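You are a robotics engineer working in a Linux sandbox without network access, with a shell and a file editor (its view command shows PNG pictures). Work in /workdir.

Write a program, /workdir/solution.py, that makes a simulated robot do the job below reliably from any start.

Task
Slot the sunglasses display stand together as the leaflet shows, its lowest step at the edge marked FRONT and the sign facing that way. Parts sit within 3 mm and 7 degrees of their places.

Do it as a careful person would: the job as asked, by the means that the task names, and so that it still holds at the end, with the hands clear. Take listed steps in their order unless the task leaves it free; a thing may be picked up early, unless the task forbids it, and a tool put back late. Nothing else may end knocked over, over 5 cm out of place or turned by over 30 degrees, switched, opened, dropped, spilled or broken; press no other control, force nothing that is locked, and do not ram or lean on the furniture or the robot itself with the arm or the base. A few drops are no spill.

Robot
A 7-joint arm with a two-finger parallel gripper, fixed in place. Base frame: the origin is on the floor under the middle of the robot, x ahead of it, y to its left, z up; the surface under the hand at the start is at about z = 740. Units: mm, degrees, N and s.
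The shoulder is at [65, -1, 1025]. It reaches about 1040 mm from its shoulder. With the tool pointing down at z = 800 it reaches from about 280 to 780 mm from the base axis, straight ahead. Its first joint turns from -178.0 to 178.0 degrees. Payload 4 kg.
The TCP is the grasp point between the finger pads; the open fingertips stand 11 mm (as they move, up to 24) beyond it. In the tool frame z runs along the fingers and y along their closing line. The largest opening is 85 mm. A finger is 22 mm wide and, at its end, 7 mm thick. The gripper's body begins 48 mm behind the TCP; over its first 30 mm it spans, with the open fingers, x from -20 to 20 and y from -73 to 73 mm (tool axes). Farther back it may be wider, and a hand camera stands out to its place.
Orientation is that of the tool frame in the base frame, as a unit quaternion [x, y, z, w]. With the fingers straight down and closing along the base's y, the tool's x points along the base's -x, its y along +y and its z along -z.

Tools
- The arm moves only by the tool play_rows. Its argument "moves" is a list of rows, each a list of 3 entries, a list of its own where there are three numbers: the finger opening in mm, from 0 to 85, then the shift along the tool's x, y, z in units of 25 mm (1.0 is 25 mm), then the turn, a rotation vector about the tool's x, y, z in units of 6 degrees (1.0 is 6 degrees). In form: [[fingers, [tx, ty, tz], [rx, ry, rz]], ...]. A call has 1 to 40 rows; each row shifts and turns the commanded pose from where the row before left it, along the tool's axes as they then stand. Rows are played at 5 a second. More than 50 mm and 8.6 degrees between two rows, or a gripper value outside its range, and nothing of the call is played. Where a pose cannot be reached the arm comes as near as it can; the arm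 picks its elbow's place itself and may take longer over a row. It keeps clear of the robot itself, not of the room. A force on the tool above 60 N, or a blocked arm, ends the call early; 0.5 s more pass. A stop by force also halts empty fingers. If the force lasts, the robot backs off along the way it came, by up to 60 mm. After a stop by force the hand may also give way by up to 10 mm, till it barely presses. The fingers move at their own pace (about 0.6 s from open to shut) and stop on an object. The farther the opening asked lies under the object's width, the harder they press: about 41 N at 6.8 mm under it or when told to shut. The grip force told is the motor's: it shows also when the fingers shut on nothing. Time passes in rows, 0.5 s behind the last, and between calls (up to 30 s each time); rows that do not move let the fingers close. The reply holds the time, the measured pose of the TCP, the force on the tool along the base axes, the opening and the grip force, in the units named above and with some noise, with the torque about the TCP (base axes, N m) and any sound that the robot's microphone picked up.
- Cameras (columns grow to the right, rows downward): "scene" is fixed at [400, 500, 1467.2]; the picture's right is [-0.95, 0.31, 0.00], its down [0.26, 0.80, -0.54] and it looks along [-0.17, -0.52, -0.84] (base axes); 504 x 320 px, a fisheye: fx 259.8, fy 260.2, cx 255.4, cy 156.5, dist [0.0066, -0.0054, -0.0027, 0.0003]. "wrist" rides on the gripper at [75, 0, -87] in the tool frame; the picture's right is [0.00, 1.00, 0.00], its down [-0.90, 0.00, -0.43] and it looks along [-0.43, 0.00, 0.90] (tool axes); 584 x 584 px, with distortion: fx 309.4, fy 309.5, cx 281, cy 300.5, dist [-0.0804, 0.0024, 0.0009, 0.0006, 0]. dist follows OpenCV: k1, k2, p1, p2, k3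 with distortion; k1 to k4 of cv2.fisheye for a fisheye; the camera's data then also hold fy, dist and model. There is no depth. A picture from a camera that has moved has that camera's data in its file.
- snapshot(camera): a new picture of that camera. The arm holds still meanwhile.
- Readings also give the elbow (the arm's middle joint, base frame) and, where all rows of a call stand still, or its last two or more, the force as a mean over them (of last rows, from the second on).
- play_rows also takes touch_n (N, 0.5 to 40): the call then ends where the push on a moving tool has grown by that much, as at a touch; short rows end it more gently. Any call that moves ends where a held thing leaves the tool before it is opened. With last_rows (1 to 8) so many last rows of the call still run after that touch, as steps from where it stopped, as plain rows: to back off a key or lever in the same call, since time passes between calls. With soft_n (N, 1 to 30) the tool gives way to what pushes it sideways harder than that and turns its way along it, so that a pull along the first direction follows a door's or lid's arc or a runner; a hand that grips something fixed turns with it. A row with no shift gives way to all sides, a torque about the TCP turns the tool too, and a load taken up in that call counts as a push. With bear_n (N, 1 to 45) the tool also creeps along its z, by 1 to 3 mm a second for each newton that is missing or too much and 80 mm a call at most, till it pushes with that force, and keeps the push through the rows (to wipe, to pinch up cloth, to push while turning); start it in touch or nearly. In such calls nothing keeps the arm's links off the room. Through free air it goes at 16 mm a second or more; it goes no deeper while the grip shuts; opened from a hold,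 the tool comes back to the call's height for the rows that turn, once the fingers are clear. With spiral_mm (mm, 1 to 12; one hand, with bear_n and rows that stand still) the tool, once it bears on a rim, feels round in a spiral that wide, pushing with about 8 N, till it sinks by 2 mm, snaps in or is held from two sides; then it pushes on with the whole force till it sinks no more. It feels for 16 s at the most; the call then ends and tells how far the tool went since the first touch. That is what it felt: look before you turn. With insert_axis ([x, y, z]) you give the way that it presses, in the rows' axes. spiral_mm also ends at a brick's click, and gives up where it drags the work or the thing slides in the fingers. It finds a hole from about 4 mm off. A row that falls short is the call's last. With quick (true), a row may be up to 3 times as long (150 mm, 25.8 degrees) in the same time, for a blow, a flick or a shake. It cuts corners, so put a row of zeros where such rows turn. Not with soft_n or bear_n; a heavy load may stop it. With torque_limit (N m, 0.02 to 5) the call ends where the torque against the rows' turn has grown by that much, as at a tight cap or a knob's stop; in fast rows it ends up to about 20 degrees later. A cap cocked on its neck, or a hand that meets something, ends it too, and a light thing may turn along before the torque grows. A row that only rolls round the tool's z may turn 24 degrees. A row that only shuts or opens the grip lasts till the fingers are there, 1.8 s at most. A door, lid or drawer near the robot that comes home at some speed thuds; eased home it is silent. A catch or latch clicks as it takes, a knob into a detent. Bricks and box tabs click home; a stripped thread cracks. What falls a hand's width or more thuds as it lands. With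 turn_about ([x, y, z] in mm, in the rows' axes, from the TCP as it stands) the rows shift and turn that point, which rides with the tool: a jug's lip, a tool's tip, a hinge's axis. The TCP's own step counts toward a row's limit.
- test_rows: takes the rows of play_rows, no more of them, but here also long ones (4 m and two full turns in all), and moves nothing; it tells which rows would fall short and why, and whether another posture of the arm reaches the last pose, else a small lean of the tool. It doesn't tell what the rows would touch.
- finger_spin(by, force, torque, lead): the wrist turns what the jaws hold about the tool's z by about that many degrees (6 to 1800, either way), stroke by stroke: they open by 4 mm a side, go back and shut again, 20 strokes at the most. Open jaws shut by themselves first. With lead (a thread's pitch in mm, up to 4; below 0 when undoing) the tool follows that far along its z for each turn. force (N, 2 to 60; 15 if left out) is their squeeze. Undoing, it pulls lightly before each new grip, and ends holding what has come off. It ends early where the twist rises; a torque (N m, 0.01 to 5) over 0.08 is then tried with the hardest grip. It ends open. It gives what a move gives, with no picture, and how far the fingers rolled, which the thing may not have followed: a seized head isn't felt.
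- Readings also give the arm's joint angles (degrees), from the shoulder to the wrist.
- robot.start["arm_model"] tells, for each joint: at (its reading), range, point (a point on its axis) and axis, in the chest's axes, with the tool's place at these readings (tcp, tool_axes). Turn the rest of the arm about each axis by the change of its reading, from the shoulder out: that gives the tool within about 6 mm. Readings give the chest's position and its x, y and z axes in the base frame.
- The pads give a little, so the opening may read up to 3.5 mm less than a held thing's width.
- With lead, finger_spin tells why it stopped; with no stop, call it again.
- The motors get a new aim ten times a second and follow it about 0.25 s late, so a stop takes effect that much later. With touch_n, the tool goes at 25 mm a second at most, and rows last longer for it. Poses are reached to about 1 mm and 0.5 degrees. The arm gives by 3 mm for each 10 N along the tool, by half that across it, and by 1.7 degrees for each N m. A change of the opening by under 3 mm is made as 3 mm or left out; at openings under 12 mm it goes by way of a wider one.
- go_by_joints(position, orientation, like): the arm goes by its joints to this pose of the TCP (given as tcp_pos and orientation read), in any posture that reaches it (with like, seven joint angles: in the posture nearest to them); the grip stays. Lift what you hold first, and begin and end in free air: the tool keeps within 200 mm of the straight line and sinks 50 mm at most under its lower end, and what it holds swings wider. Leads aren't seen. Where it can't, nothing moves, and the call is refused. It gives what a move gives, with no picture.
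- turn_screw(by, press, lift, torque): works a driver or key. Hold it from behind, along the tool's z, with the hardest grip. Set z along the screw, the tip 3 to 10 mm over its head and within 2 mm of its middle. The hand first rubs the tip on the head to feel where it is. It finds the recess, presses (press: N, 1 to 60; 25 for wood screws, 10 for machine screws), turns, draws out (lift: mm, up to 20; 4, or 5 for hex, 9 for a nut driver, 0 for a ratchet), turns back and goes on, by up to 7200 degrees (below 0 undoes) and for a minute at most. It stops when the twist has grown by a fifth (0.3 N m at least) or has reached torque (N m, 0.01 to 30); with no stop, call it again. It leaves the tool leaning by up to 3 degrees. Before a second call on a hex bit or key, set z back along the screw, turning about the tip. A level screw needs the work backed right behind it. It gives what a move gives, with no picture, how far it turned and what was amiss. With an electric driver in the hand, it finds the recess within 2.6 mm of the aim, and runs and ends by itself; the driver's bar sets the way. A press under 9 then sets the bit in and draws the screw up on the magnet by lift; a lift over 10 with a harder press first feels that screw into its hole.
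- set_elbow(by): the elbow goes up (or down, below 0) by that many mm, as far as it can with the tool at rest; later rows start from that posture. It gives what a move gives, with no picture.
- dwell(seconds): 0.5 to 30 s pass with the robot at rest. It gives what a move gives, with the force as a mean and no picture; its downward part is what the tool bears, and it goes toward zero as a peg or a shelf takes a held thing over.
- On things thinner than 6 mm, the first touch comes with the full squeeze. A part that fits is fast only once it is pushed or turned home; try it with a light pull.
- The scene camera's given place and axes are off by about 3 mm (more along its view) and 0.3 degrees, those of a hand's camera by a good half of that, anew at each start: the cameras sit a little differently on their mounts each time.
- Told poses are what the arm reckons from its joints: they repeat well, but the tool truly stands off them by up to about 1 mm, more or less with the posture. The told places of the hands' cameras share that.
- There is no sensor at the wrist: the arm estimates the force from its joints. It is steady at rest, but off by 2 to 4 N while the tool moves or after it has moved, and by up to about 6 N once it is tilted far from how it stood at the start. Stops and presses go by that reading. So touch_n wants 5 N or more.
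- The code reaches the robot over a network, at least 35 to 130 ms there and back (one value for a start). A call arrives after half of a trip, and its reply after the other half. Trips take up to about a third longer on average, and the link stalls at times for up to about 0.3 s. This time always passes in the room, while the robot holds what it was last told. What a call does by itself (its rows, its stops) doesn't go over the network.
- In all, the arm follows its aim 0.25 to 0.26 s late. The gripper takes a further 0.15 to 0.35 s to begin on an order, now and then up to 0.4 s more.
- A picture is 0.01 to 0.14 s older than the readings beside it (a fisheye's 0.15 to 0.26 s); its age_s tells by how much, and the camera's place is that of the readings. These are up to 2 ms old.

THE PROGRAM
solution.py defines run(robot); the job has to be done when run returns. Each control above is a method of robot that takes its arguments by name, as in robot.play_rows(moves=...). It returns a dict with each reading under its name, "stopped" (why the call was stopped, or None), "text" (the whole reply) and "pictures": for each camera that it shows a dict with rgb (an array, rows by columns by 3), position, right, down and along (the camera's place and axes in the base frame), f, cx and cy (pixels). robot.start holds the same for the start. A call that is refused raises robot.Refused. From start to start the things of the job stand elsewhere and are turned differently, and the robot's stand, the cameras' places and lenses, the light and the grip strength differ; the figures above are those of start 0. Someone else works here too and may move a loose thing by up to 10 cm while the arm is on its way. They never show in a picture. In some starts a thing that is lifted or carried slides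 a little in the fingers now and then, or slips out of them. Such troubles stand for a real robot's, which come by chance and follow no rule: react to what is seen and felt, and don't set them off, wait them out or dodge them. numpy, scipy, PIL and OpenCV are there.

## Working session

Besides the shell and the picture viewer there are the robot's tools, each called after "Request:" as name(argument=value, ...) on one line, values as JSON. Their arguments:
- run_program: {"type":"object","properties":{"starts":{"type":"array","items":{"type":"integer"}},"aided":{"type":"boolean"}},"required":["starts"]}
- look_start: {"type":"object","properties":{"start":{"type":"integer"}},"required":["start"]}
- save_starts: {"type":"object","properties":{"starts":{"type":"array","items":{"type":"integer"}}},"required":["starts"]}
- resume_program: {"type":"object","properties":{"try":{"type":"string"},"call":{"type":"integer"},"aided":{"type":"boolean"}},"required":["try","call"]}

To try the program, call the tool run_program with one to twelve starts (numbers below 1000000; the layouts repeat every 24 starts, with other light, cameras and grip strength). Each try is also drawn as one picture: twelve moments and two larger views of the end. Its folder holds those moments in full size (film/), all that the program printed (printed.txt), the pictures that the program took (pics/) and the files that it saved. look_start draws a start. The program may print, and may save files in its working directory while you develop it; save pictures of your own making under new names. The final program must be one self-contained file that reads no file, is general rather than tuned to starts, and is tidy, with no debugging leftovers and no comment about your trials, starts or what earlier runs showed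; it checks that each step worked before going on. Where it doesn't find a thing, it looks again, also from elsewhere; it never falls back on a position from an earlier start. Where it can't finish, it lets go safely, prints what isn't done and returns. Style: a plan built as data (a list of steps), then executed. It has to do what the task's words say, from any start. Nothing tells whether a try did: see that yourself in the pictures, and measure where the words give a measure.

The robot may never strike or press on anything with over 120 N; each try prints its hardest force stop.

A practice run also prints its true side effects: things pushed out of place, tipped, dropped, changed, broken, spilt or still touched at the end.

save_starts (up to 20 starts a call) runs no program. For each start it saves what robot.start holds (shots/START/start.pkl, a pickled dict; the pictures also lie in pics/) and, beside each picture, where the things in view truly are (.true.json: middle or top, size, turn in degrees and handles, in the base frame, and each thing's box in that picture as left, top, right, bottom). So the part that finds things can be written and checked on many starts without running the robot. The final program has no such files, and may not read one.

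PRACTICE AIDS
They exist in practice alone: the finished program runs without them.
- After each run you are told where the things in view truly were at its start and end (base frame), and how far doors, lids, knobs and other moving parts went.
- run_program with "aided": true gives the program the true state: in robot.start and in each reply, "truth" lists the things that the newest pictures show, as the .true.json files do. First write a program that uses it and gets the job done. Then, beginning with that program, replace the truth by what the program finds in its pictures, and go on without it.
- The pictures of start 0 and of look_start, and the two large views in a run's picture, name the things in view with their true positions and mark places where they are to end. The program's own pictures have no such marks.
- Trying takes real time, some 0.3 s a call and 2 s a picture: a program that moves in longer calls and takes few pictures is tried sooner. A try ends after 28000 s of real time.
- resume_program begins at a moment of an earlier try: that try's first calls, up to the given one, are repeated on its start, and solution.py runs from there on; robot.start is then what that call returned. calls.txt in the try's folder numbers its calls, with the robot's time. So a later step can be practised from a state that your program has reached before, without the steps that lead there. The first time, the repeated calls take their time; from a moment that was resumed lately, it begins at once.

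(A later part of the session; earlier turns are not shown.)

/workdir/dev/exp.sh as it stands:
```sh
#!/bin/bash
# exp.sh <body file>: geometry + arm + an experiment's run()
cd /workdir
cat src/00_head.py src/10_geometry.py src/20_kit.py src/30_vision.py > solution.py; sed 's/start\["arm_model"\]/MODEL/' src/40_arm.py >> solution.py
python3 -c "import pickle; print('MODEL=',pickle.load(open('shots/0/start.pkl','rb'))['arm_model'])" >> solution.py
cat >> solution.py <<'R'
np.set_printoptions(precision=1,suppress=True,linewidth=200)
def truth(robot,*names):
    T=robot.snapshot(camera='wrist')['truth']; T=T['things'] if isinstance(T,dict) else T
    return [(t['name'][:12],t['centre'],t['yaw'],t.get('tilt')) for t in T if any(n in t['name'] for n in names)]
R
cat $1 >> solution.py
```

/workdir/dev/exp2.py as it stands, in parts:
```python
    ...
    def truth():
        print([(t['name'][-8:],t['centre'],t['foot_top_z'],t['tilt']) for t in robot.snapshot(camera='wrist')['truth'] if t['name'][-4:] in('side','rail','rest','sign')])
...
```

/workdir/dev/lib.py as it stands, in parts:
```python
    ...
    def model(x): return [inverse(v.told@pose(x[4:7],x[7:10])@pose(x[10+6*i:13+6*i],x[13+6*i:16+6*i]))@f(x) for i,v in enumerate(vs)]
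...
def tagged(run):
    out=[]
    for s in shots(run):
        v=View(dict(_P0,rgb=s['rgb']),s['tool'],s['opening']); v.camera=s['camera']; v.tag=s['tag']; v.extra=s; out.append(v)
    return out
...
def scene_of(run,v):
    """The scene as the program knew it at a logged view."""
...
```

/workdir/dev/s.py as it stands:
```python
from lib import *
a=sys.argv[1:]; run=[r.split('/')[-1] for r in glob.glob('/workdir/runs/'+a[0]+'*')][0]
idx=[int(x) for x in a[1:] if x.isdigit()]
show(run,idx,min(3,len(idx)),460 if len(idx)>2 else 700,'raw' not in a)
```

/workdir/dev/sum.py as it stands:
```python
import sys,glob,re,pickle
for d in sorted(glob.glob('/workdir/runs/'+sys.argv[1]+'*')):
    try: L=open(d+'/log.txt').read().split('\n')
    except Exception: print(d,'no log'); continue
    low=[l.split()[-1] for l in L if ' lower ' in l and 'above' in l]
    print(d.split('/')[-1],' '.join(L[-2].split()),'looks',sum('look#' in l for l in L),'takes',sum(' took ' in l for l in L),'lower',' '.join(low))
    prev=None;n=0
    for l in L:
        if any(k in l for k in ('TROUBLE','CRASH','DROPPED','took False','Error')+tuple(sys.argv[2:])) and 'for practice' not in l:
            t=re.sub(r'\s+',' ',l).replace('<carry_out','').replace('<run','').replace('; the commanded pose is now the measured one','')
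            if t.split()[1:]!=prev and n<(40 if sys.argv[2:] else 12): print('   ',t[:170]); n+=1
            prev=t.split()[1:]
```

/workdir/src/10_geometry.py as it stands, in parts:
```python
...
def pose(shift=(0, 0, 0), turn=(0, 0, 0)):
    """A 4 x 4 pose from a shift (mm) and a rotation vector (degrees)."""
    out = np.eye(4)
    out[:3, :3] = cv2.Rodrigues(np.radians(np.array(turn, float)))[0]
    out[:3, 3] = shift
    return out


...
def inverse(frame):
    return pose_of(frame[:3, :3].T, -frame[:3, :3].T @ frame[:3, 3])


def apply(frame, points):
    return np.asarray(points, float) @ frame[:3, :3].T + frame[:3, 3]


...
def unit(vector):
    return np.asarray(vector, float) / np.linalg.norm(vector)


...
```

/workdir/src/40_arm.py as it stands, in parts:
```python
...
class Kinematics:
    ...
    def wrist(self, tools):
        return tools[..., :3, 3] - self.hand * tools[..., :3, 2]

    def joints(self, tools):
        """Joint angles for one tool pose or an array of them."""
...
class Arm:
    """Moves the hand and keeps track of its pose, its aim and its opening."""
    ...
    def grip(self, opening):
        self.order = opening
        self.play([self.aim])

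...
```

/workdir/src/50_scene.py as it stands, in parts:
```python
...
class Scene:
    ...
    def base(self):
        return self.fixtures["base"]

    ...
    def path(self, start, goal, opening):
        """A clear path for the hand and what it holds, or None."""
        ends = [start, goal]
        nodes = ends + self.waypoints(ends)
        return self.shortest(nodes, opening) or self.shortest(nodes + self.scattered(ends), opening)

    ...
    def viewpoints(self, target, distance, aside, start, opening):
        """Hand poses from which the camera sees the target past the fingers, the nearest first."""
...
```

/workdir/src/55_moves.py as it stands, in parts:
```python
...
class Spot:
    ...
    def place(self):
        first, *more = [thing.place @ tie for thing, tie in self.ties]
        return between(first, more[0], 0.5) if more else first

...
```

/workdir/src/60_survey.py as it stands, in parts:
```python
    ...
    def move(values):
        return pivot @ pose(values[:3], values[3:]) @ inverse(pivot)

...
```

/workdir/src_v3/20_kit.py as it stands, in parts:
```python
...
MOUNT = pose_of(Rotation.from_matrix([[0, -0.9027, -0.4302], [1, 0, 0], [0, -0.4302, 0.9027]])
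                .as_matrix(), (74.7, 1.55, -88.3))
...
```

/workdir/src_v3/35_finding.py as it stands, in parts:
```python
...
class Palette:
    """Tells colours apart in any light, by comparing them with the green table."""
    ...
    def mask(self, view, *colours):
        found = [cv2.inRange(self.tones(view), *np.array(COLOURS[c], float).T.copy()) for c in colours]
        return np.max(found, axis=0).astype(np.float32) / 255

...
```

```bash
cd /workdir/dev && python3 s.py 021_start11 83 84 85 86 87 88; grep "TROUBLE\|UNW\|unwind" -B2 ../runs/021_start11/log.txt | tail -32 | cut -c1-170; grep -m3 " survey " ../runs/021_start11/log.txt | grep -v slow | cut -c1-300
```

```text
--
1291.2   went 1 [562.  93. 842.] q [  19.   40.   14.   90.  -12.   52. -112.] w 30.4
1291.2 look#135 look_at<looks<inspect_rest
1291.2 TROUBLE inspect<study<advance<carry_out the yellow nose rest is not where it was
--
1351.9   went 1 [562.  92. 843.] q [  21.   40.   18.   90.  -14.   52. -110.] w 30.4
1351.9 look#141 look_at<looks<inspect_rest
1351.9 TROUBLE inspect<study<advance<carry_out the yellow nose rest is not where it was
--
1416.1   went 1 [561.  93. 842.] q [  16.   39.    9.   90.   -7.   51. -116.] w 30.4
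1416.1 look#147 look_at<looks<inspect_rest
1416.1 TROUBLE inspect<study<advance<carry_out the yellow nose rest is not where it was
--
1534.9 look#159 look_at<looks<inspect_plate
1538.3   play glide<move<follow 5 stopped in row 5: the arm was blocked; the commanded pose is now the m z 1153.4 aim 1147.4 F [0.3, 2.5, 0.9] w 30.4 0.1 []
1538.3 TROUBLE move<follow<travel<look_at a move was stopped in row 5: the arm was blocked; the commanded pose is now the measured one
--
1674.3 look#175 look_at<looks<inspect_plate
1677.6   play glide<move<follow 2 stopped in row 2: the arm was blocked (hand on something outside); the z 1158.3 aim 1147.4 F [0.1, 6.2, 1.9] w 30.8 0.0 []
1677.6 TROUBLE move<follow<travel<look_at a move was stopped in row 2: the arm was blocked (hand on something outside); the commanded pose is now the measured one
--
1804.0 look#188 look_at<looks<inspect_plate
1807.6   play glide<move<follow 5 stopped in row 5: the arm was blocked; the commanded pose is now the m z 1154.4 aim 1148.1 F [6.4, -3.6, -1.1] w 30.4 0.1 []
1807.6 TROUBLE move<follow<travel<look_at a move was stopped in row 5: the arm was blocked; the commanded pose is now the measured one
--
1960.3 look#205 look_at<looks<inspect_plate
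1964.0   play glide<move<follow 5 stopped in row 5: the arm was blocked (forearm on something outside);  z 1142.9 aim 1138.3 F [0.8, 2.6, -1.6] w 30.4 0.0 []
1964.0 TROUBLE move<follow<travel<look_at a move was stopped in row 5: the arm was blocked (forearm on something outside); the commanded pose is now the measured one
--
2084.3 look#218 look_at<looks<inspect_plate
2088.6   play glide<move<follow 5 stopped in row 5: the force on the tool passed its limit at 60 N (the  z 1141.5 aim 1138.3 F [0.2, 2.2, -0.6] w 30.4 0.1 []
2088.6 TROUBLE move<follow<travel<look_at a move was stopped in row 5: the force on the tool passed its limit at 60 N (the readings are from after the stop); the commande
 472.5   survey [('base', [403.0, 414.0], -45), ('wall', [818.0, 0.0], -45), ('leaflet', [556.0, 489.0], -46), ('side board', [136.0, 655.0], -64), ('rail board', [580.0, 203.0], -48)] [('sign', [64.0, 620.0, 785.0]), ('side', [141.0, 657.0, 838.0]), ('side', [213.0, 692.0, 838.0]), ('rail', [565.0,
 809.3   survey [('base', [404.0, 414.0], -45), ('wall', [818.0, 0.0], -45), ('leaflet', [556.0, 489.0], -46), ('side board', [136.0, 655.0], -64), ('rail board', [580.0, 203.0], -48)] [('sign', [64.0, 619.0, 785.0]), ('yellow nose rest', [494.0, 68.0, 750.0]), ('blue nose rest', [495.0, 284.0, 772.
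```

View /workdir/dev/a.png

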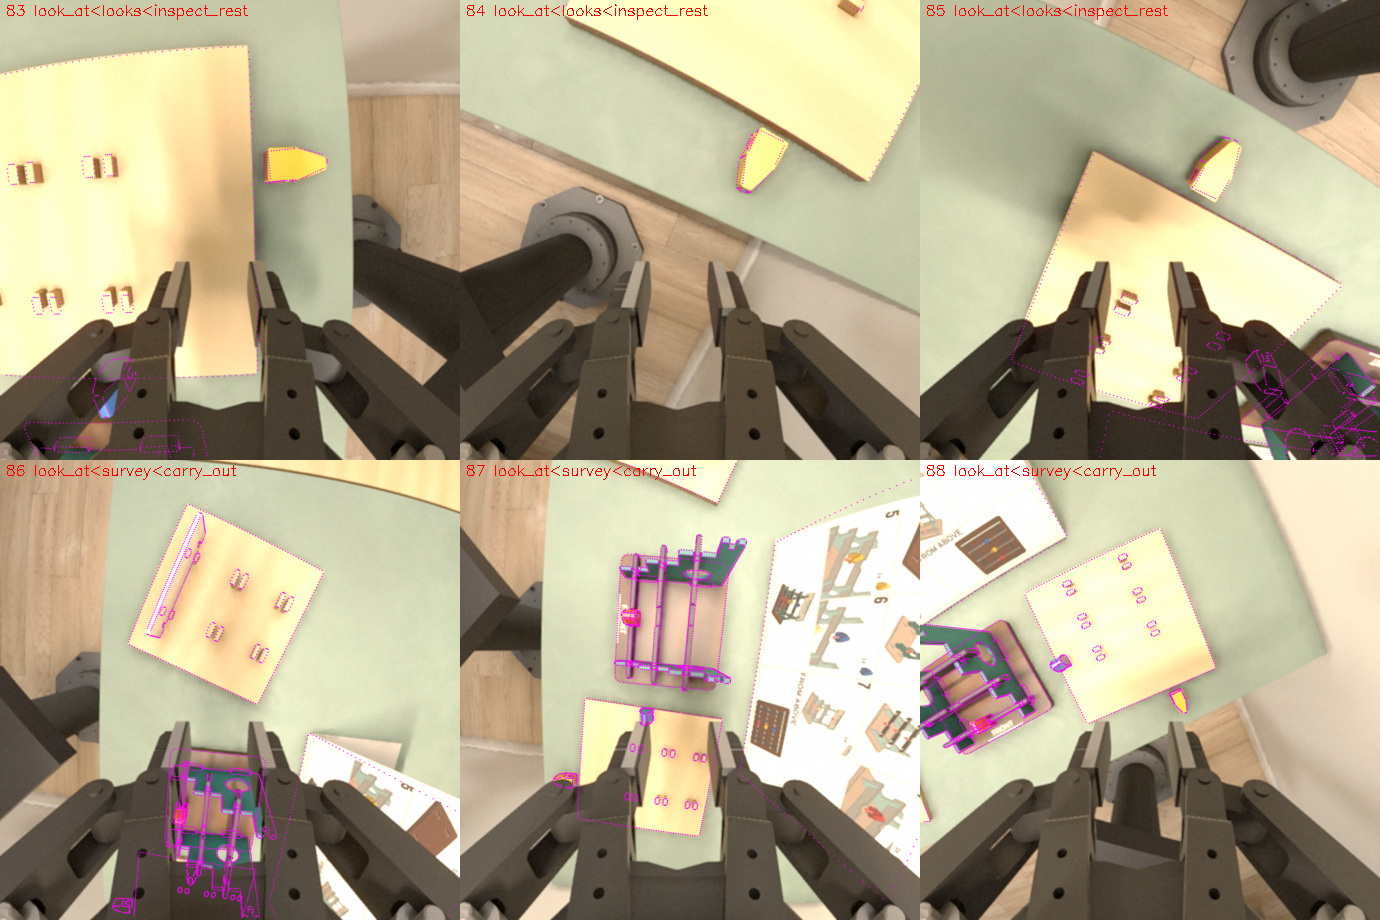

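```bash
cd /workdir && grep -B9 "1538.3 TROUBLE\|2088.6 TROUBLE" runs/021_start11/log.txt | grep "went\|settle\|q3" | cut -c1-150; ls runs/021_start11/film | tr '\n' ' '; python3 - <<'E'
import pickle,numpy as np
for s in range(0,24,3):
    st=pickle.load(open(f'/workdir/shots/{s}/start.pkl','rb')); print(s,np.round(st['pictures']['scene']['position']),end='; ')
m=st['arm_model']; print(np.linalg.norm(np.array(m['tcp'])-m['point'][5]))
from PIL import Image
im=Image.open('/workdir/runs/021_start11/film.png'); print(im.size)
w,h=im.size; im.crop((0,int(h*0.55),w,h)).resize((1200,int(1200*h*0.45/w))).save('/workdir/dev/a.png')
E
```

```text
1534.9   went 1 [ 713.  187. 1183.] q [ 27.  32.  21.  47. -10.  73.  -2.] w 30.4
2084.3   went 1 [ 688.  182. 1173.] q [28. 27. 19. 57. -7. 68. -3.] w 30.4
00_0s.png 01_56s.png 02_118s.png 03_192s.png 04_304s.png 05_481s.png 06_736s.png 07_910s.png 08_1143s.png 09_1410s.png 10_1743s.png 11_2089s.png 0 [ 400.  500. 1467.]; 3 [ 220.  500. 1467.]; 6 [ 400.  500. 1307.]; 9 [  50.  500. 1307.]; 12 [ 220.  650. 1307.]; 15 [  50.  650. 1307.]; 18 [ 220.  650. 1307.]; 21 [ 400.  650. 1307.]; 309.5003231016084
(1280, 1000)
```

View /workdir/dev/a.png

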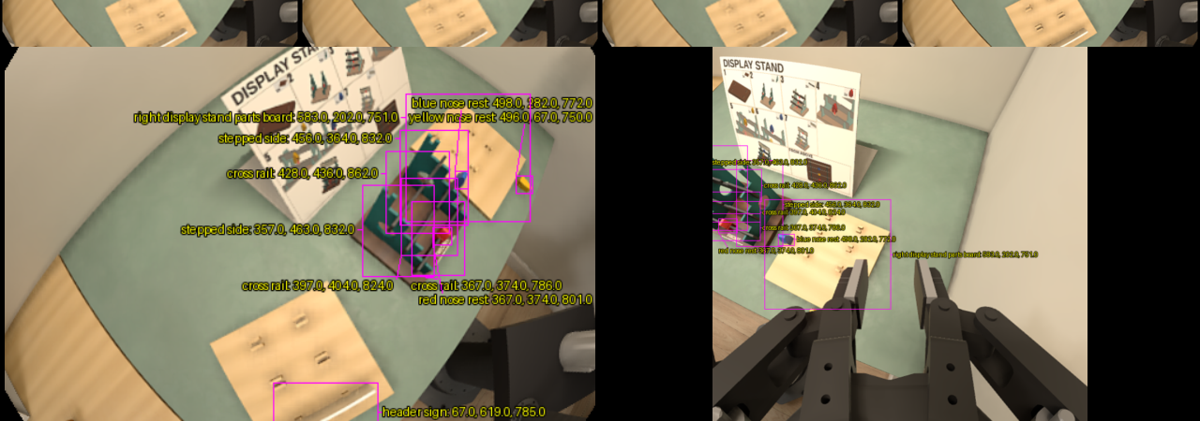

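```bash
cd /workdir/dev && grep -A12 "1538.3 TROUBLE" ../runs/021_start11/log.txt | cut -c1-130 | head -4; grep -B22 "1538.3 TROUBLE" ../runs/021_start11/log.txt | grep "plate_pl\|NOT\|survey" | grep -v slow| cut -c1-130 ; cat > t2.py <<'E'
from lib import *
run='021_start11'; vs=tagged(run)
for i in (159,218):
    v=vs[i]; sc=scene_of(run,v); B=inverse(sc.base.place)
    g=sc.loose[-1]; print(g.kind.name,apply(B,g.middle).round(),'tool',apply(B,v.tool[:3,3]).round(),'wall',apply(B,sc.fixtures['wall'].place[:3,3]).round(),apply(B,sc.model.shoulder).round())
    d=unit(v.eye-g.middle)
    for t in sc.viewpoints(g.middle,280,.3,v.tool,30):
        if unit((t@MOUNT)[:3,3]-g.middle)@d<.88:
            print('next',apply(B,t[:3,3]).round(),'wrist',apply(B,sc.model.wrist(t)).round(),'cam',apply(B,(t@MOUNT)[:3,3]).round(),sc.model.joints(t).round(),[apply(B,p[:3,3]).round() for p in sc.path(v.tool,t,30)]); break
from PIL import Image
ims=[Image.open(f'/workdir/runs/{run}/film/11_2089s.png').convert('RGB')]+[Image.fromarray(vs[i].rgb.astype('u1')) for i in (159,218)]
ims=[np.array(i.resize((i.width*420//i.height,420))) for i in ims]; cv2.imwrite('a.png',np.hstack(ims)[...,::-1])
E
python3 t2.py
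```

```text
1538.3 TROUBLE move<follow<travel<look_at a move was stopped in row 5: the arm was blocked; the commanded pose is now the measured
1539.0   play grip<free_hand<carry_out 1 stopped in row 1: the arm was blocked; the commanded pose is now the m z 1152.1 aim 1153.
1539.0   grip 30 -> 30.4 0.0
1549.4   went 1 [ 140.  538. 1072.] q [ 75.  22. -10.  76.   5.  67.  -4.] w 30.4
1503.0   plate_places sign 7 [0.55, 0.53, 0.41] [ 842.8  129.4 1045.5] [ 0.15  0.91 -0.39]
sign [512. 109. 305.] tool [379.  58. 443.] wall [829.  -0.  -0.] [  49. -536.  285.]
next [502. -60. 407.] wrist [ 592. -259.  626.] cam [507. -68. 523.] [-18.  45.   0.  37. -45.  94.  82.] [array([502., -60., 407.])]
sign [498.  86. 296.] tool [365.  37. 433.] wall [829.  -0.  -0.] [  49. -536.  285.]
next [488. -83. 398.] wrist [ 577. -283.  617.] cam [493. -91. 513.] [-19.  40.   0.  48. -45.  90.  88.] [array([488., -83., 398.])]
```

View /workdir/dev/a.png

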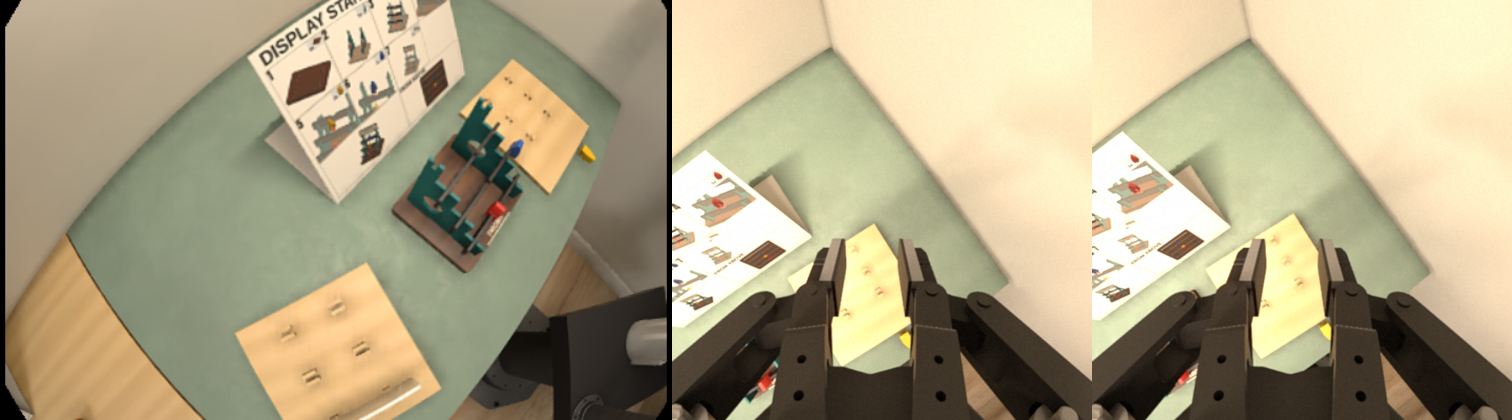

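```bash
cd /workdir && for d in runs/02[01]_* runs/013_*; do echo -n "$(basename $d | cut -d_ -f2) "; grep " survey " $d/log.txt | grep -v slow | sed 's/.*\] \[\([^]]*\)\]$/\1/' | sed -n '1p;$p' | tr '\n' '|'; echo; done | tr -s ' '; grep "fit spot_in_holder SIGN" runs/021_start11/log.txt | awk '{print $(NF-3),$(NF-2),$(NF-1)}' | tr '\n' ';' | cut -c1-400; cat > dev/e.py <<'E'
def run(robot):
    arm=Arm(robot); arm.order=0
    arm.grip(40); arm.move(arm.aim @ pose(-60 * Z), 12); print('back',truth(robot,'stepped'))
    robot.dwell(seconds=3); print('dwell',truth(robot,'stepped'))
E
dev/exp.sh dev/e.py; cd dev; cat > t2.py <<'E'
from lib import *
vs=tagged('021_start11'); P=Palette(vs[0]); ims=[]; print(P.table)
for i,c in ((83,(370,205)),(84,(385,200)),(85,(375,215))):
    v=vs[i]; sl=np.s_[c[1]-70:c[1]+70,c[0]-70:c[0]+70]
    m=np.dstack([(v.rgb[...,:2].min(-1)>245),P.mask(v,'table'),P.mask(v,'yellow')])*255
    ims+=[v.rgb[sl][...,::-1].astype('u1'),m[sl].astype('u1')]; print(v.rgb[c[1],c[0]],v.rgb[60,330])
cv2.imwrite('a.png',cv2.resize(np.hstack(ims),None,fx=1.5,fy=1.5))
E
python3 t2.py
```

```text
start0 -594. -226. 593. 445.|-596. -229. 595. 565.|
start7 -592. -227. 593. 512.|-598. -230. 594. 558.|
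start1 -593. -225. 592. 490.|-599. -227. 595. 568.|
start10 -596. -228. 595. 505.|-596. -231. 595. 513.|
start11 -594. -231. 597. 563.|-594. -231. 840. 563.|
start13 -597. -226. 591. 513.|-600. -228. 591. 519.|
start3 -594. -230. 594. 503.|-594. -230. 597. 514.|
start4 -592. -228. 596. 518.|-592. -229. 599. 567.|
start6 -595. -229. 593. 500.|-595. -229. 596. 535.|
start9 -593. -227. 598. 492.|-593. -229. 598. 492.|
start0 -593. -226. 593. 445.|-593. -226. 593. 445.|
start12 -594. -230. 594. 508.|-600. -230. 594. 511.|
start14 -593. -229. 596. 485.|-598. -229. 596. 493.|
start5 -597. -228. 597. 479.|-597. -231. 597. 479.|
start7 -592. -227. 591. 455.|-597. -227. 594. 522.|
start8 -598. -228. 596. 373.|-598. -230. 596. 373.|
567 0.88 0.71;738 0.85 0.69;156 0.96 0.78;156 0.96 0.82;162 0.46 0.36;412 0.59 0.42;590 0.57 0.37;156 0.96 0.78;156 0.96 0.83;156 0.95 0.74;156 0.96 0.79;156 0.97 0.82;161 0.47 0.37;427 0.6 0.45;208 0.55 0.43;581 0.49 0.34;210 0.55 0.34;567 0.48 0.3;215 0.53 0.37;565 0.48 0.34;209 0.57 0.45;568 0.48 0.32;
[214. 222. 176.]
[255. 214.  52.] [183. 184. 146.]
[255. 255. 133.] [255. 255. 177.]
[255. 255. 181.] [216. 173. 129.]
```

Request:
resume_program(try="021_start4", call=61, aided=true)

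```text
start 4: the program ran to its end; ended at 99 s after 5 calls; force stops 0; side effects: none; picture: runs/023_start4/film.png
truly, at the start (base frame, mm): stepped side middle [85.0, 676.0, 838.0], turned -142.0 degrees; stepped side middle [148.0, 725.0, 838.0], turned -142.0 degrees; cross rail middle [512.0, 181.0, 767.0], turned -62.0 degrees; red nose rest middle [340.0, 190.0, 750.0], turned -108.0 degrees; cross rail middle [563.0, 208.0, 767.0], turned -62.0 degrees; yellow nose rest middle [492.0, 30.0, 772.0], turned 160.0 degrees; cross rail middle [614.0, 236.0, 767.0], turned -62.0 degrees; blue nose rest middle [436.0, 167.0, 772.0], turned -116.0 degrees; header sign middle [17.0, 624.0, 785.0], turned -52.0 degrees; display base middle [335.0, 413.0, 749.0], turned -45.0 degrees; left display stand parts board middle [81.0, 673.0, 757.0], turned -52.0 degrees
truly, at the end (base frame, mm): stepped side middle [289.0, 460.0, 832.0], turned -45.0 degrees; stepped side middle [148.0, 725.0, 838.0], turned -142.0 degrees; cross rail middle [512.0, 181.0, 767.0], turned -62.0 degrees; red nose rest middle [340.0, 190.0, 750.0], turned -108.0 degrees; header sign middle [17.0, 624.0, 785.0], turned -52.0 degrees; display base middle [335.0, 413.0, 749.0], turned -45.0 degrees; display stand leaflet middle [546.0, 642.0, 873.0], turned -39.0 degrees; left display stand parts board middle [81.0, 673.0, 757.0], turned -52.0 degrees; right display stand parts board middle [529.0, 190.0, 751.0], turned -62.0 degrees
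back [('stepped side', [289.0, 460.0, 832.0], -45.0, 3), ('stepped side', [148.0, 725.0, 838.0], -142.0, 0)]
dwell [('stepped side', [289.0, 460.0, 832.0], -45.0, 3), ('stepped side', [148.0, 725.0, 838.0], -142.0, 0)]
```

View /workdir/dev/a.png

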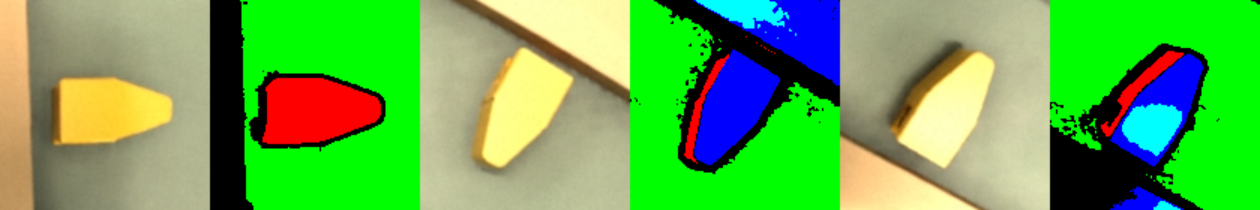

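```bash
cd /workdir && cat runs/02[01]_*/log.txt | grep "fit spot_in_holder" | awk '{printf "%s %.1f\n",$4,$(NF-2)}' | sort | uniq -c | awk '{printf "%s:%s=%s ",$2,$3,$1}'; echo; python3 dev/sum.py 021_start3 transfer | cut -c1-165;  python3 dev/sum.py 021_start6 | cut -c1-165; python3 dev/sum.py 021_start10 | cut -c1-165; python3 dev/sum.py 021_start13 | cut -c1-165;python3 dev/sum.py 021_start9 | cut -c1-165; grep -c UNWOUND runs/021*/log.txt | tr '\n' ' '
```

```text
RAIL:0.1=9 RAIL:0.2=32 RAIL:0.3=18 RAIL:0.4=2 RAIL:0.5=4 RAIL:0.6=10 RAIL:0.7=19 RAIL:0.8=248 RAIL:0.9=25 RAIL:1.0=11 SIDE:0.1=88 SIDE:0.2=77 SIDE:0.3=79 SIDE:0.4=18 SIDE:0.5=12 SIDE:0.6=9 SIDE:0.7=3 SIDE:0.8=63 SIDE:0.9=55 SIGN:0.5=7 SIGN:0.6=6 SIGN:0.8=6 SIGN:0.9=127 SIGN:1.0=7 
021_start3 950.3 END 9 looks 104 takes 17 lower 12.7 1.0 1.2 0.0 -1.3 -8.6 -8.5 -8.5 -6.5 9.4 -6.4 -4.7 -0.5 0.1 1.6 0.5 1.7 -0.1 1.6 0.3 -0.9
     36.1 transfer left side lean [25. -0.] > [25. 0.] w 24 40 tcp in part [ 66. -1. 162.] lift [ 0. 0. 32.] to stand [320. 569. 747.] up [0. 0. 1.]
     82.3 transfer right side lean [25. -0.] > [25. 0.] w 24 40 tcp in part [ 66. -1. 162.] lift [ 0. 0. 32.] to stand [419. 469. 747.] up [0. 0. 1.]
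     127.0 transfer lowest rail lean [ 6. -1.] > [6. 0.] w 6 18 tcp in part [ 1. -0. 28.] lift [ 0. 0. 32.] to stand [331. 479. 771.] up [0. 0. 1.]
     147.3 TROUBLE move<follow<travel<aim_at a move was stopped in row 1: the held thing left the tool
     173.9 transfer lowest rail lean [0. 1.] > [0. 0.] w 6 18 tcp in part [ 0. 0. 28.] lift [ 0. 0. 32.] to stand [330. 479. 771.] up [0. 0. 1.]
     199.9 transfer middle rail lean [0. 0.] > [0. 0.] w 6 18 tcp in part [ 0. 0. 28.] lift [ 0. 0. 32.] to stand [362. 510. 809.] up [0. 0. 1.]
     215.4 TROUBLE move<follow<travel<aim_at a move was stopped in row 5: the held thing left the tool
     255.8 transfer middle rail lean [-40. -0.] > [50. -0.] w 30 44 tcp in part [ 13. -25. 15.] lift [ 0. 0. 32.] to holder [131. 853. 844.] up [-1. 0. 0.]
     315.7 transfer middle rail lean [60. -0.] > [-30. 0.] w 6 18 tcp in part [ 8. -0. 26.] lift [ 0. 0. 32.] to stand [361. 510. 809.] up [0. 0. 1.]
     414.6 TROUBLE put<carry<advance the rail does not go into its place
     435.6 TROUBLE measure_spot<aim_at<put<free_hand the holder is not where it was
     483.6 transfer middle rail lean [12. 0.] > [12. 0.] w 6 18 tcp in part [ 3. -0. 28.] lift [ 0. 0. 32.] to stand [360. 510. 809.] up [0. 0. 1.]
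     518.8 transfer top rail lean [-0. -0.] > [0. 0.] w 6 18 tcp in part [ 0. 0. 28.] lift [ 0. 0. 32.] to stand [392. 541. 847.] up [0. 0. 1.]
     575.5 transfer red nose rest lean [ 2. -1.] > [0. 0.] w 20 30 tcp in part [-0. -0. 46.] lift [ 0. 0. 32.] to stand [330. 480. 781.] up [0. 0. 1.]
     617.1 transfer yellow nose rest lean [-4. 0.] > [-4. -0.] w 20 29 tcp in part [-18. -0. 12.] lift [ 0. 0. 32.] to table [560. 90. 757.] up [-0.9 0. -0.3]
     646.9 transfer yellow nose rest lean [-29. 0.] > [66. 0.] w 20 29 tcp in part [-19. 0. 20.] lift [ 0. 0. 32.] to table [621. 101. 742.] up [-0.2 0. 1. ]
     664.2 TROUBLE move<follow<travel<aim_at a move was stopped in row 1: the held thing left the tool
     708.3 transfer yellow nose rest lean [ 0. -0.] > [0. 0.] w 40 49 tcp in part [-0. 18. 20.] lift [ 0. 0. 32.] to table [559. 89. 750.] up [0. 1. 0.]
     740.0 transfer yellow nose rest lean [-30. -0.] > [46. 0.] w 22 31 tcp in part [ 0. 19. 24.] lift [ 0. 0. 32.] to table [572. 108. 742.] up [0. 0.2 1. ]
     784.5 transfer yellow nose rest lean [-0. -0.] > [0. 0.] w 20 30 tcp in part [ 0. 0. 46.] lift [ 0. 0. 32.] to stand [361. 510. 819.] up [0. 0. 1.]
     829.6 transfer blue nose rest lean [ 0. -0.] > [0. 0.] w 20 30 tcp in part [ 0. 0. 46.] lift [ 0. 0. 32.] to stand [393. 542. 857.] up [0. 0. 1.]
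     873.7 transfer sign lean [12. 0.] > [12. 0.] w 6 18 tcp in part [ 3. -0. 61.] lift [ 0. 0. 32.] to stand [417. 566. 889.] up [0. 0. 1.]
021_start6 925.2 END 9 looks 94 takes 14 lower 1.5 13.0 2.2 0.4 0.4 0.7 0.7 0.5 0.4 -0.2 0.4 -0.2 0.6
     326.7 TROUBLE travel<aim_at<put<carry there is no clear way for the hand
     326.7 TROUBLE travel<aim_at<put<free_hand there is no clear way for the hand
     465.7 TROUBLE move<follow<travel<aim_at a move was stopped in row 6: the held thing left the tool
     586.8 TROUBLE take<carry<advance the fingers met something on the way to the blue nose rest
     801.4 TROUBLE inspect<study<advance the sign is not where it was
021_start10 781.3 END 9 looks 76 takes 13 lower 1.3 1.3 0.6 -0.0 0.9 -0.7 0.7 0.3 0.5 0.2 0.6
     246.8 TROUBLE move<follow<travel<aim_at a move was stopped in row 5: the held thing left the tool
     323.2 TROUBLE move<follow<travel<aim_at a move was stopped in row 4: the held thing left the tool
021_start13 667.2 END 9 looks 70 takes 12 lower 0.3 0.0 0.2 0.5 0.2 -0.2 1.1 4.2 4.3 4.4 4.4 4.5 4.2 4.2 2.1 -1.3 0.2 0.9
     413.8 TROUBLE put<carry<advance the blue nose rest does not go into its place
021_start9 469.8 END 9 looks 54 takes 9 lower 0.1 0.7 0.2 14.5 14.7 -0.3 0.7 2.1 3.0 1.3 1.2
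runs/021_start1/log.txt:1 runs/021_start10/log.txt:2 runs/021_start11/log.txt:0 runs/021_start13/log.txt:0 runs/021_start3/log.txt:0 runs/021_start4/log.txt:0 runs/021_start6/log.txt:0 runs/021_start9/log.txt:0 
```

```bash
cd /workdir && f(){ awk -v a=$2 -v b=$3 '$1>=a && $1<=b' runs/021_start$1/log.txt | sed 's/the force on the tool changed by as much as was ask//; s/<put<carry//' | grep -v "slow\|play glide<lower" | cut -c1-140; }; f 3 316 362; echo; f 13 350 372; echo; f 6 300 327 | tail -12
```

```text
 320.5   grip 18 -> 17.9 0.0
 324.2   went 1 [182. 794. 866.] q [ 57.  69. -16.  54. -58.  48. 106.] w 17.9
 324.2 look#37 take<carry<advance
 324.2   fit take RAIL 1 [-0.21 -0.48 -0.06 -0.03 -0.08  0.92] 146 0.87 0.38 ok
 327.8   play glide<feel<take 11  z 834.7 aim 834.9 F [-0.3, 1.5, -1.3] w 17.9 0.0 []
 329.7   grip 0 -> 6.0 27.5
 332.7   play glide<feel<lift 2  z 842.8 aim 842.9 F [-0.5, 0.7, -2.7] w 6.0 27.8 []
 333.6   play glide<feel<lift 2  z 850.8 aim 850.9 F [0.0, 1.8, -3.0] w 6.0 27.3 []
 334.6   play glide<feel<lift 2  z 859.2 aim 858.9 F [-0.4, 0.8, -2.3] w 6.0 27.2 []
 335.5   play glide<feel<lift 2  z 866.7 aim 866.9 F [0.2, 1.2, -2.6] w 6.0 28.3 []
 335.5   took True
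 348.1   went 2 [357. 514. 876.] q [ 51.  47.  11.  75. -42.  66. -67.] w 6.0
 348.1 look#38 aim_at
 348.1   fit hold [ 0.06  0.08 -0.09  0.09  0.11  0.55] 72 0.62 0.12
 348.1   fit hold [ 0.82  0.14 -1.29  0.4  -0.29  0.26] 68 0.66 0.23
 348.1   fit hold [ 6.33 -0.03  7.64  0.54  2.6   0.28] 66 0.7 0.6
 348.1   fit hold [-4.16 -0.2   4.54 -0.11 -7.34  0.72] 63 0.33 0.11
 348.1   fit hold [ 5.22  0.06  6.51  0.31 16.29  0.35] 67 0.69 0.55
 348.1   hold [ 6.33 -0.03  7.64] [0.54 2.6  0.28]
 348.1   fit measure_spot BASE 4 [ 0.46  0.55  0.    0.    0.   -0.09] 646 0.76 0.63 ok
 348.1   fit measure_spot SIDE 1 [-0.47 -0.25  0.    0.    0.    0.  ] 170 0.69 0.56 ok
 348.1   fit measure_spot SIDE 1 [ 0.09 -0.01  0.    0.    0.    0.  ] 225 0.66 0.55 ok
 349.4   went 1 [356. 515. 886.] q [ 49.  47.  10.  74. -44.  69. -66.] w 6.0
 349.4 look#39 aim_at
 349.4   fit hold [ 0.05 -0.25 -0.05 -0.07 -0.34  0.04] 66 0.71 0.57
 349.4   fit hold [ 0.29 -0.24 -0.5   0.16  0.44  0.01] 66 0.71 0.59
 349.4   fit hold [ 0.31 -0.24 -0.53  0.14  0.49  0.03] 66 0.71 0.59
 349.4   fit hold [ -1.24  -0.1   -0.67  -0.23 -12.03   0.13] 72 0.64 0.12
 349.4   fit hold [ 2.83  0.04 -3.9  -0.32 10.92 -0.35] 61 0.79 0.6
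 349.4   hold [ 0.05 -0.25 -0.05] [-0.07 -0.34  0.04]
 349.4   fit measure_spot BASE 4 [ 0.27  0.13  0.    0.    0.   -0.06] 617 0.75 0.65 ok
 349.4   fit measure_spot SIDE 1 [-0.23 -0.32  0.    0.    0.    0.  ] 183 0.74 0.62 ok
 349.4   fit measure_spot SIDE 1 [0.09 0.04 0.   0.   0.   0.  ] 220 0.72 0.61 ok
 355.4   play glide<feel<lower 20  z 838.5 aim 839.1 F [-1.1, 1.6, -0.5] w 6.0 27.9 []
 357.3   lower False above home -8.6
 360.6   went 1 [357. 514. 885.] q [ 49.  47.   9.  74. -43.  68. -66.] w 6.0
 360.6 look#40 aim_at
 360.6   fit hold [-0.17 -0.08  0.06  0.11  1.45 -0.05] 66 0.67 0.48
 360.6   fit hold [-0.86 -0.   -0.89 -0.36 -0.44  0.08] 66 0.73 0.14
 360.6   fit hold [-0.87 -0.03 -0.96  0.23  0.85 -0.14] 68 0.74 0.62
 360.6   fit hold [ -1.43   0.08  -0.09  -0.18 -10.61   0.03] 72 0.64 0.11
 360.6   fit hold [ 0.16  0.14 -2.39 -0.17 13.1  -0.28] 60 0.75 0.3
 360.6   hold [-0.87 -0.03 -0.96] [ 0.23  0.85 -0.14]
 360.6   fit measure_spot BASE 4 [-0.1   0.03  0.    0.    0.   -0.11] 625 0.73 0.64 ok
 360.6   fit measure_spot SIDE 1 [-0.01  0.1   0.    0.    0.    0.  ] 178 0.72 0.62 ok
 360.6   fit measure_spot SIDE 1 [-0.01 -0.02  0.    0.    0.    0.  ] 224 0.67 0.61 ok

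 350.0   play glide<feel<lift 6  z 802.4 aim 802.3 F [-1.9, 0.7, -0.2] w 20.0 23.8 []
 350.0   took True
 364.2   went 3 [136. 512. 792.] q [ 74.  49. -19.  85.  23.  54.  34.] w 20.0
 364.2 look#36 aim_at
 364.2   fit hold [-0.08  0.29 -0.14  0.07 -1.06  0.09] 64 0.69 0.52
 364.2   fit hold [ 0.69  0.35 -2.53  0.19  0.6   0.04] 67 0.81 0.67
 364.2   fit hold [ 2.03  0.2  -4.36  0.    0.97  0.16] 68 0.93 0.83
 364.2   hold [ 2.03  0.2  -4.36] [0.   0.97 0.16]
 365.2   went 1 [136. 510. 788.] q [ 74.  49. -18.  85.  23.  54.  34.] w 20.0
 365.2 look#37 aim_at
 365.2   fit hold [ 0.05  0.27  0.04  0.3   0.06 -0.03] 67 0.97 0.93
 365.2   hold [0.05 0.27 0.04] [ 0.3   0.06 -0.03]
 368.0   play glide<feel<lower 6 stopped in row 4: e z 769.8 aim 759.5 F [-0.4, -0.5, 0.2] w 20.0 24.4 []
 370.1   lower False above home 4.2

 302.3   play glide<feel<travel 15  z 941.8 aim 940.8 F [0.8, -1.1, -0.4] w 20.0 30.6 []
 314.5   play glide<feel<travel 15  z 1012.8 aim 1010.8 F [0.6, 0.9, -0.6] w 20.0 30.8 []
 326.7   play glide<feel<travel 15  z 1083.6 aim 1080.8 F [1.5, 0.3, -1.3] w 20.0 30.6 []
 326.7 TROUBLE travel<aim_at there is no clear way for the hand
 326.7 TROUBLE travel<aim_at<put<free_hand there is no clear way for the hand
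```

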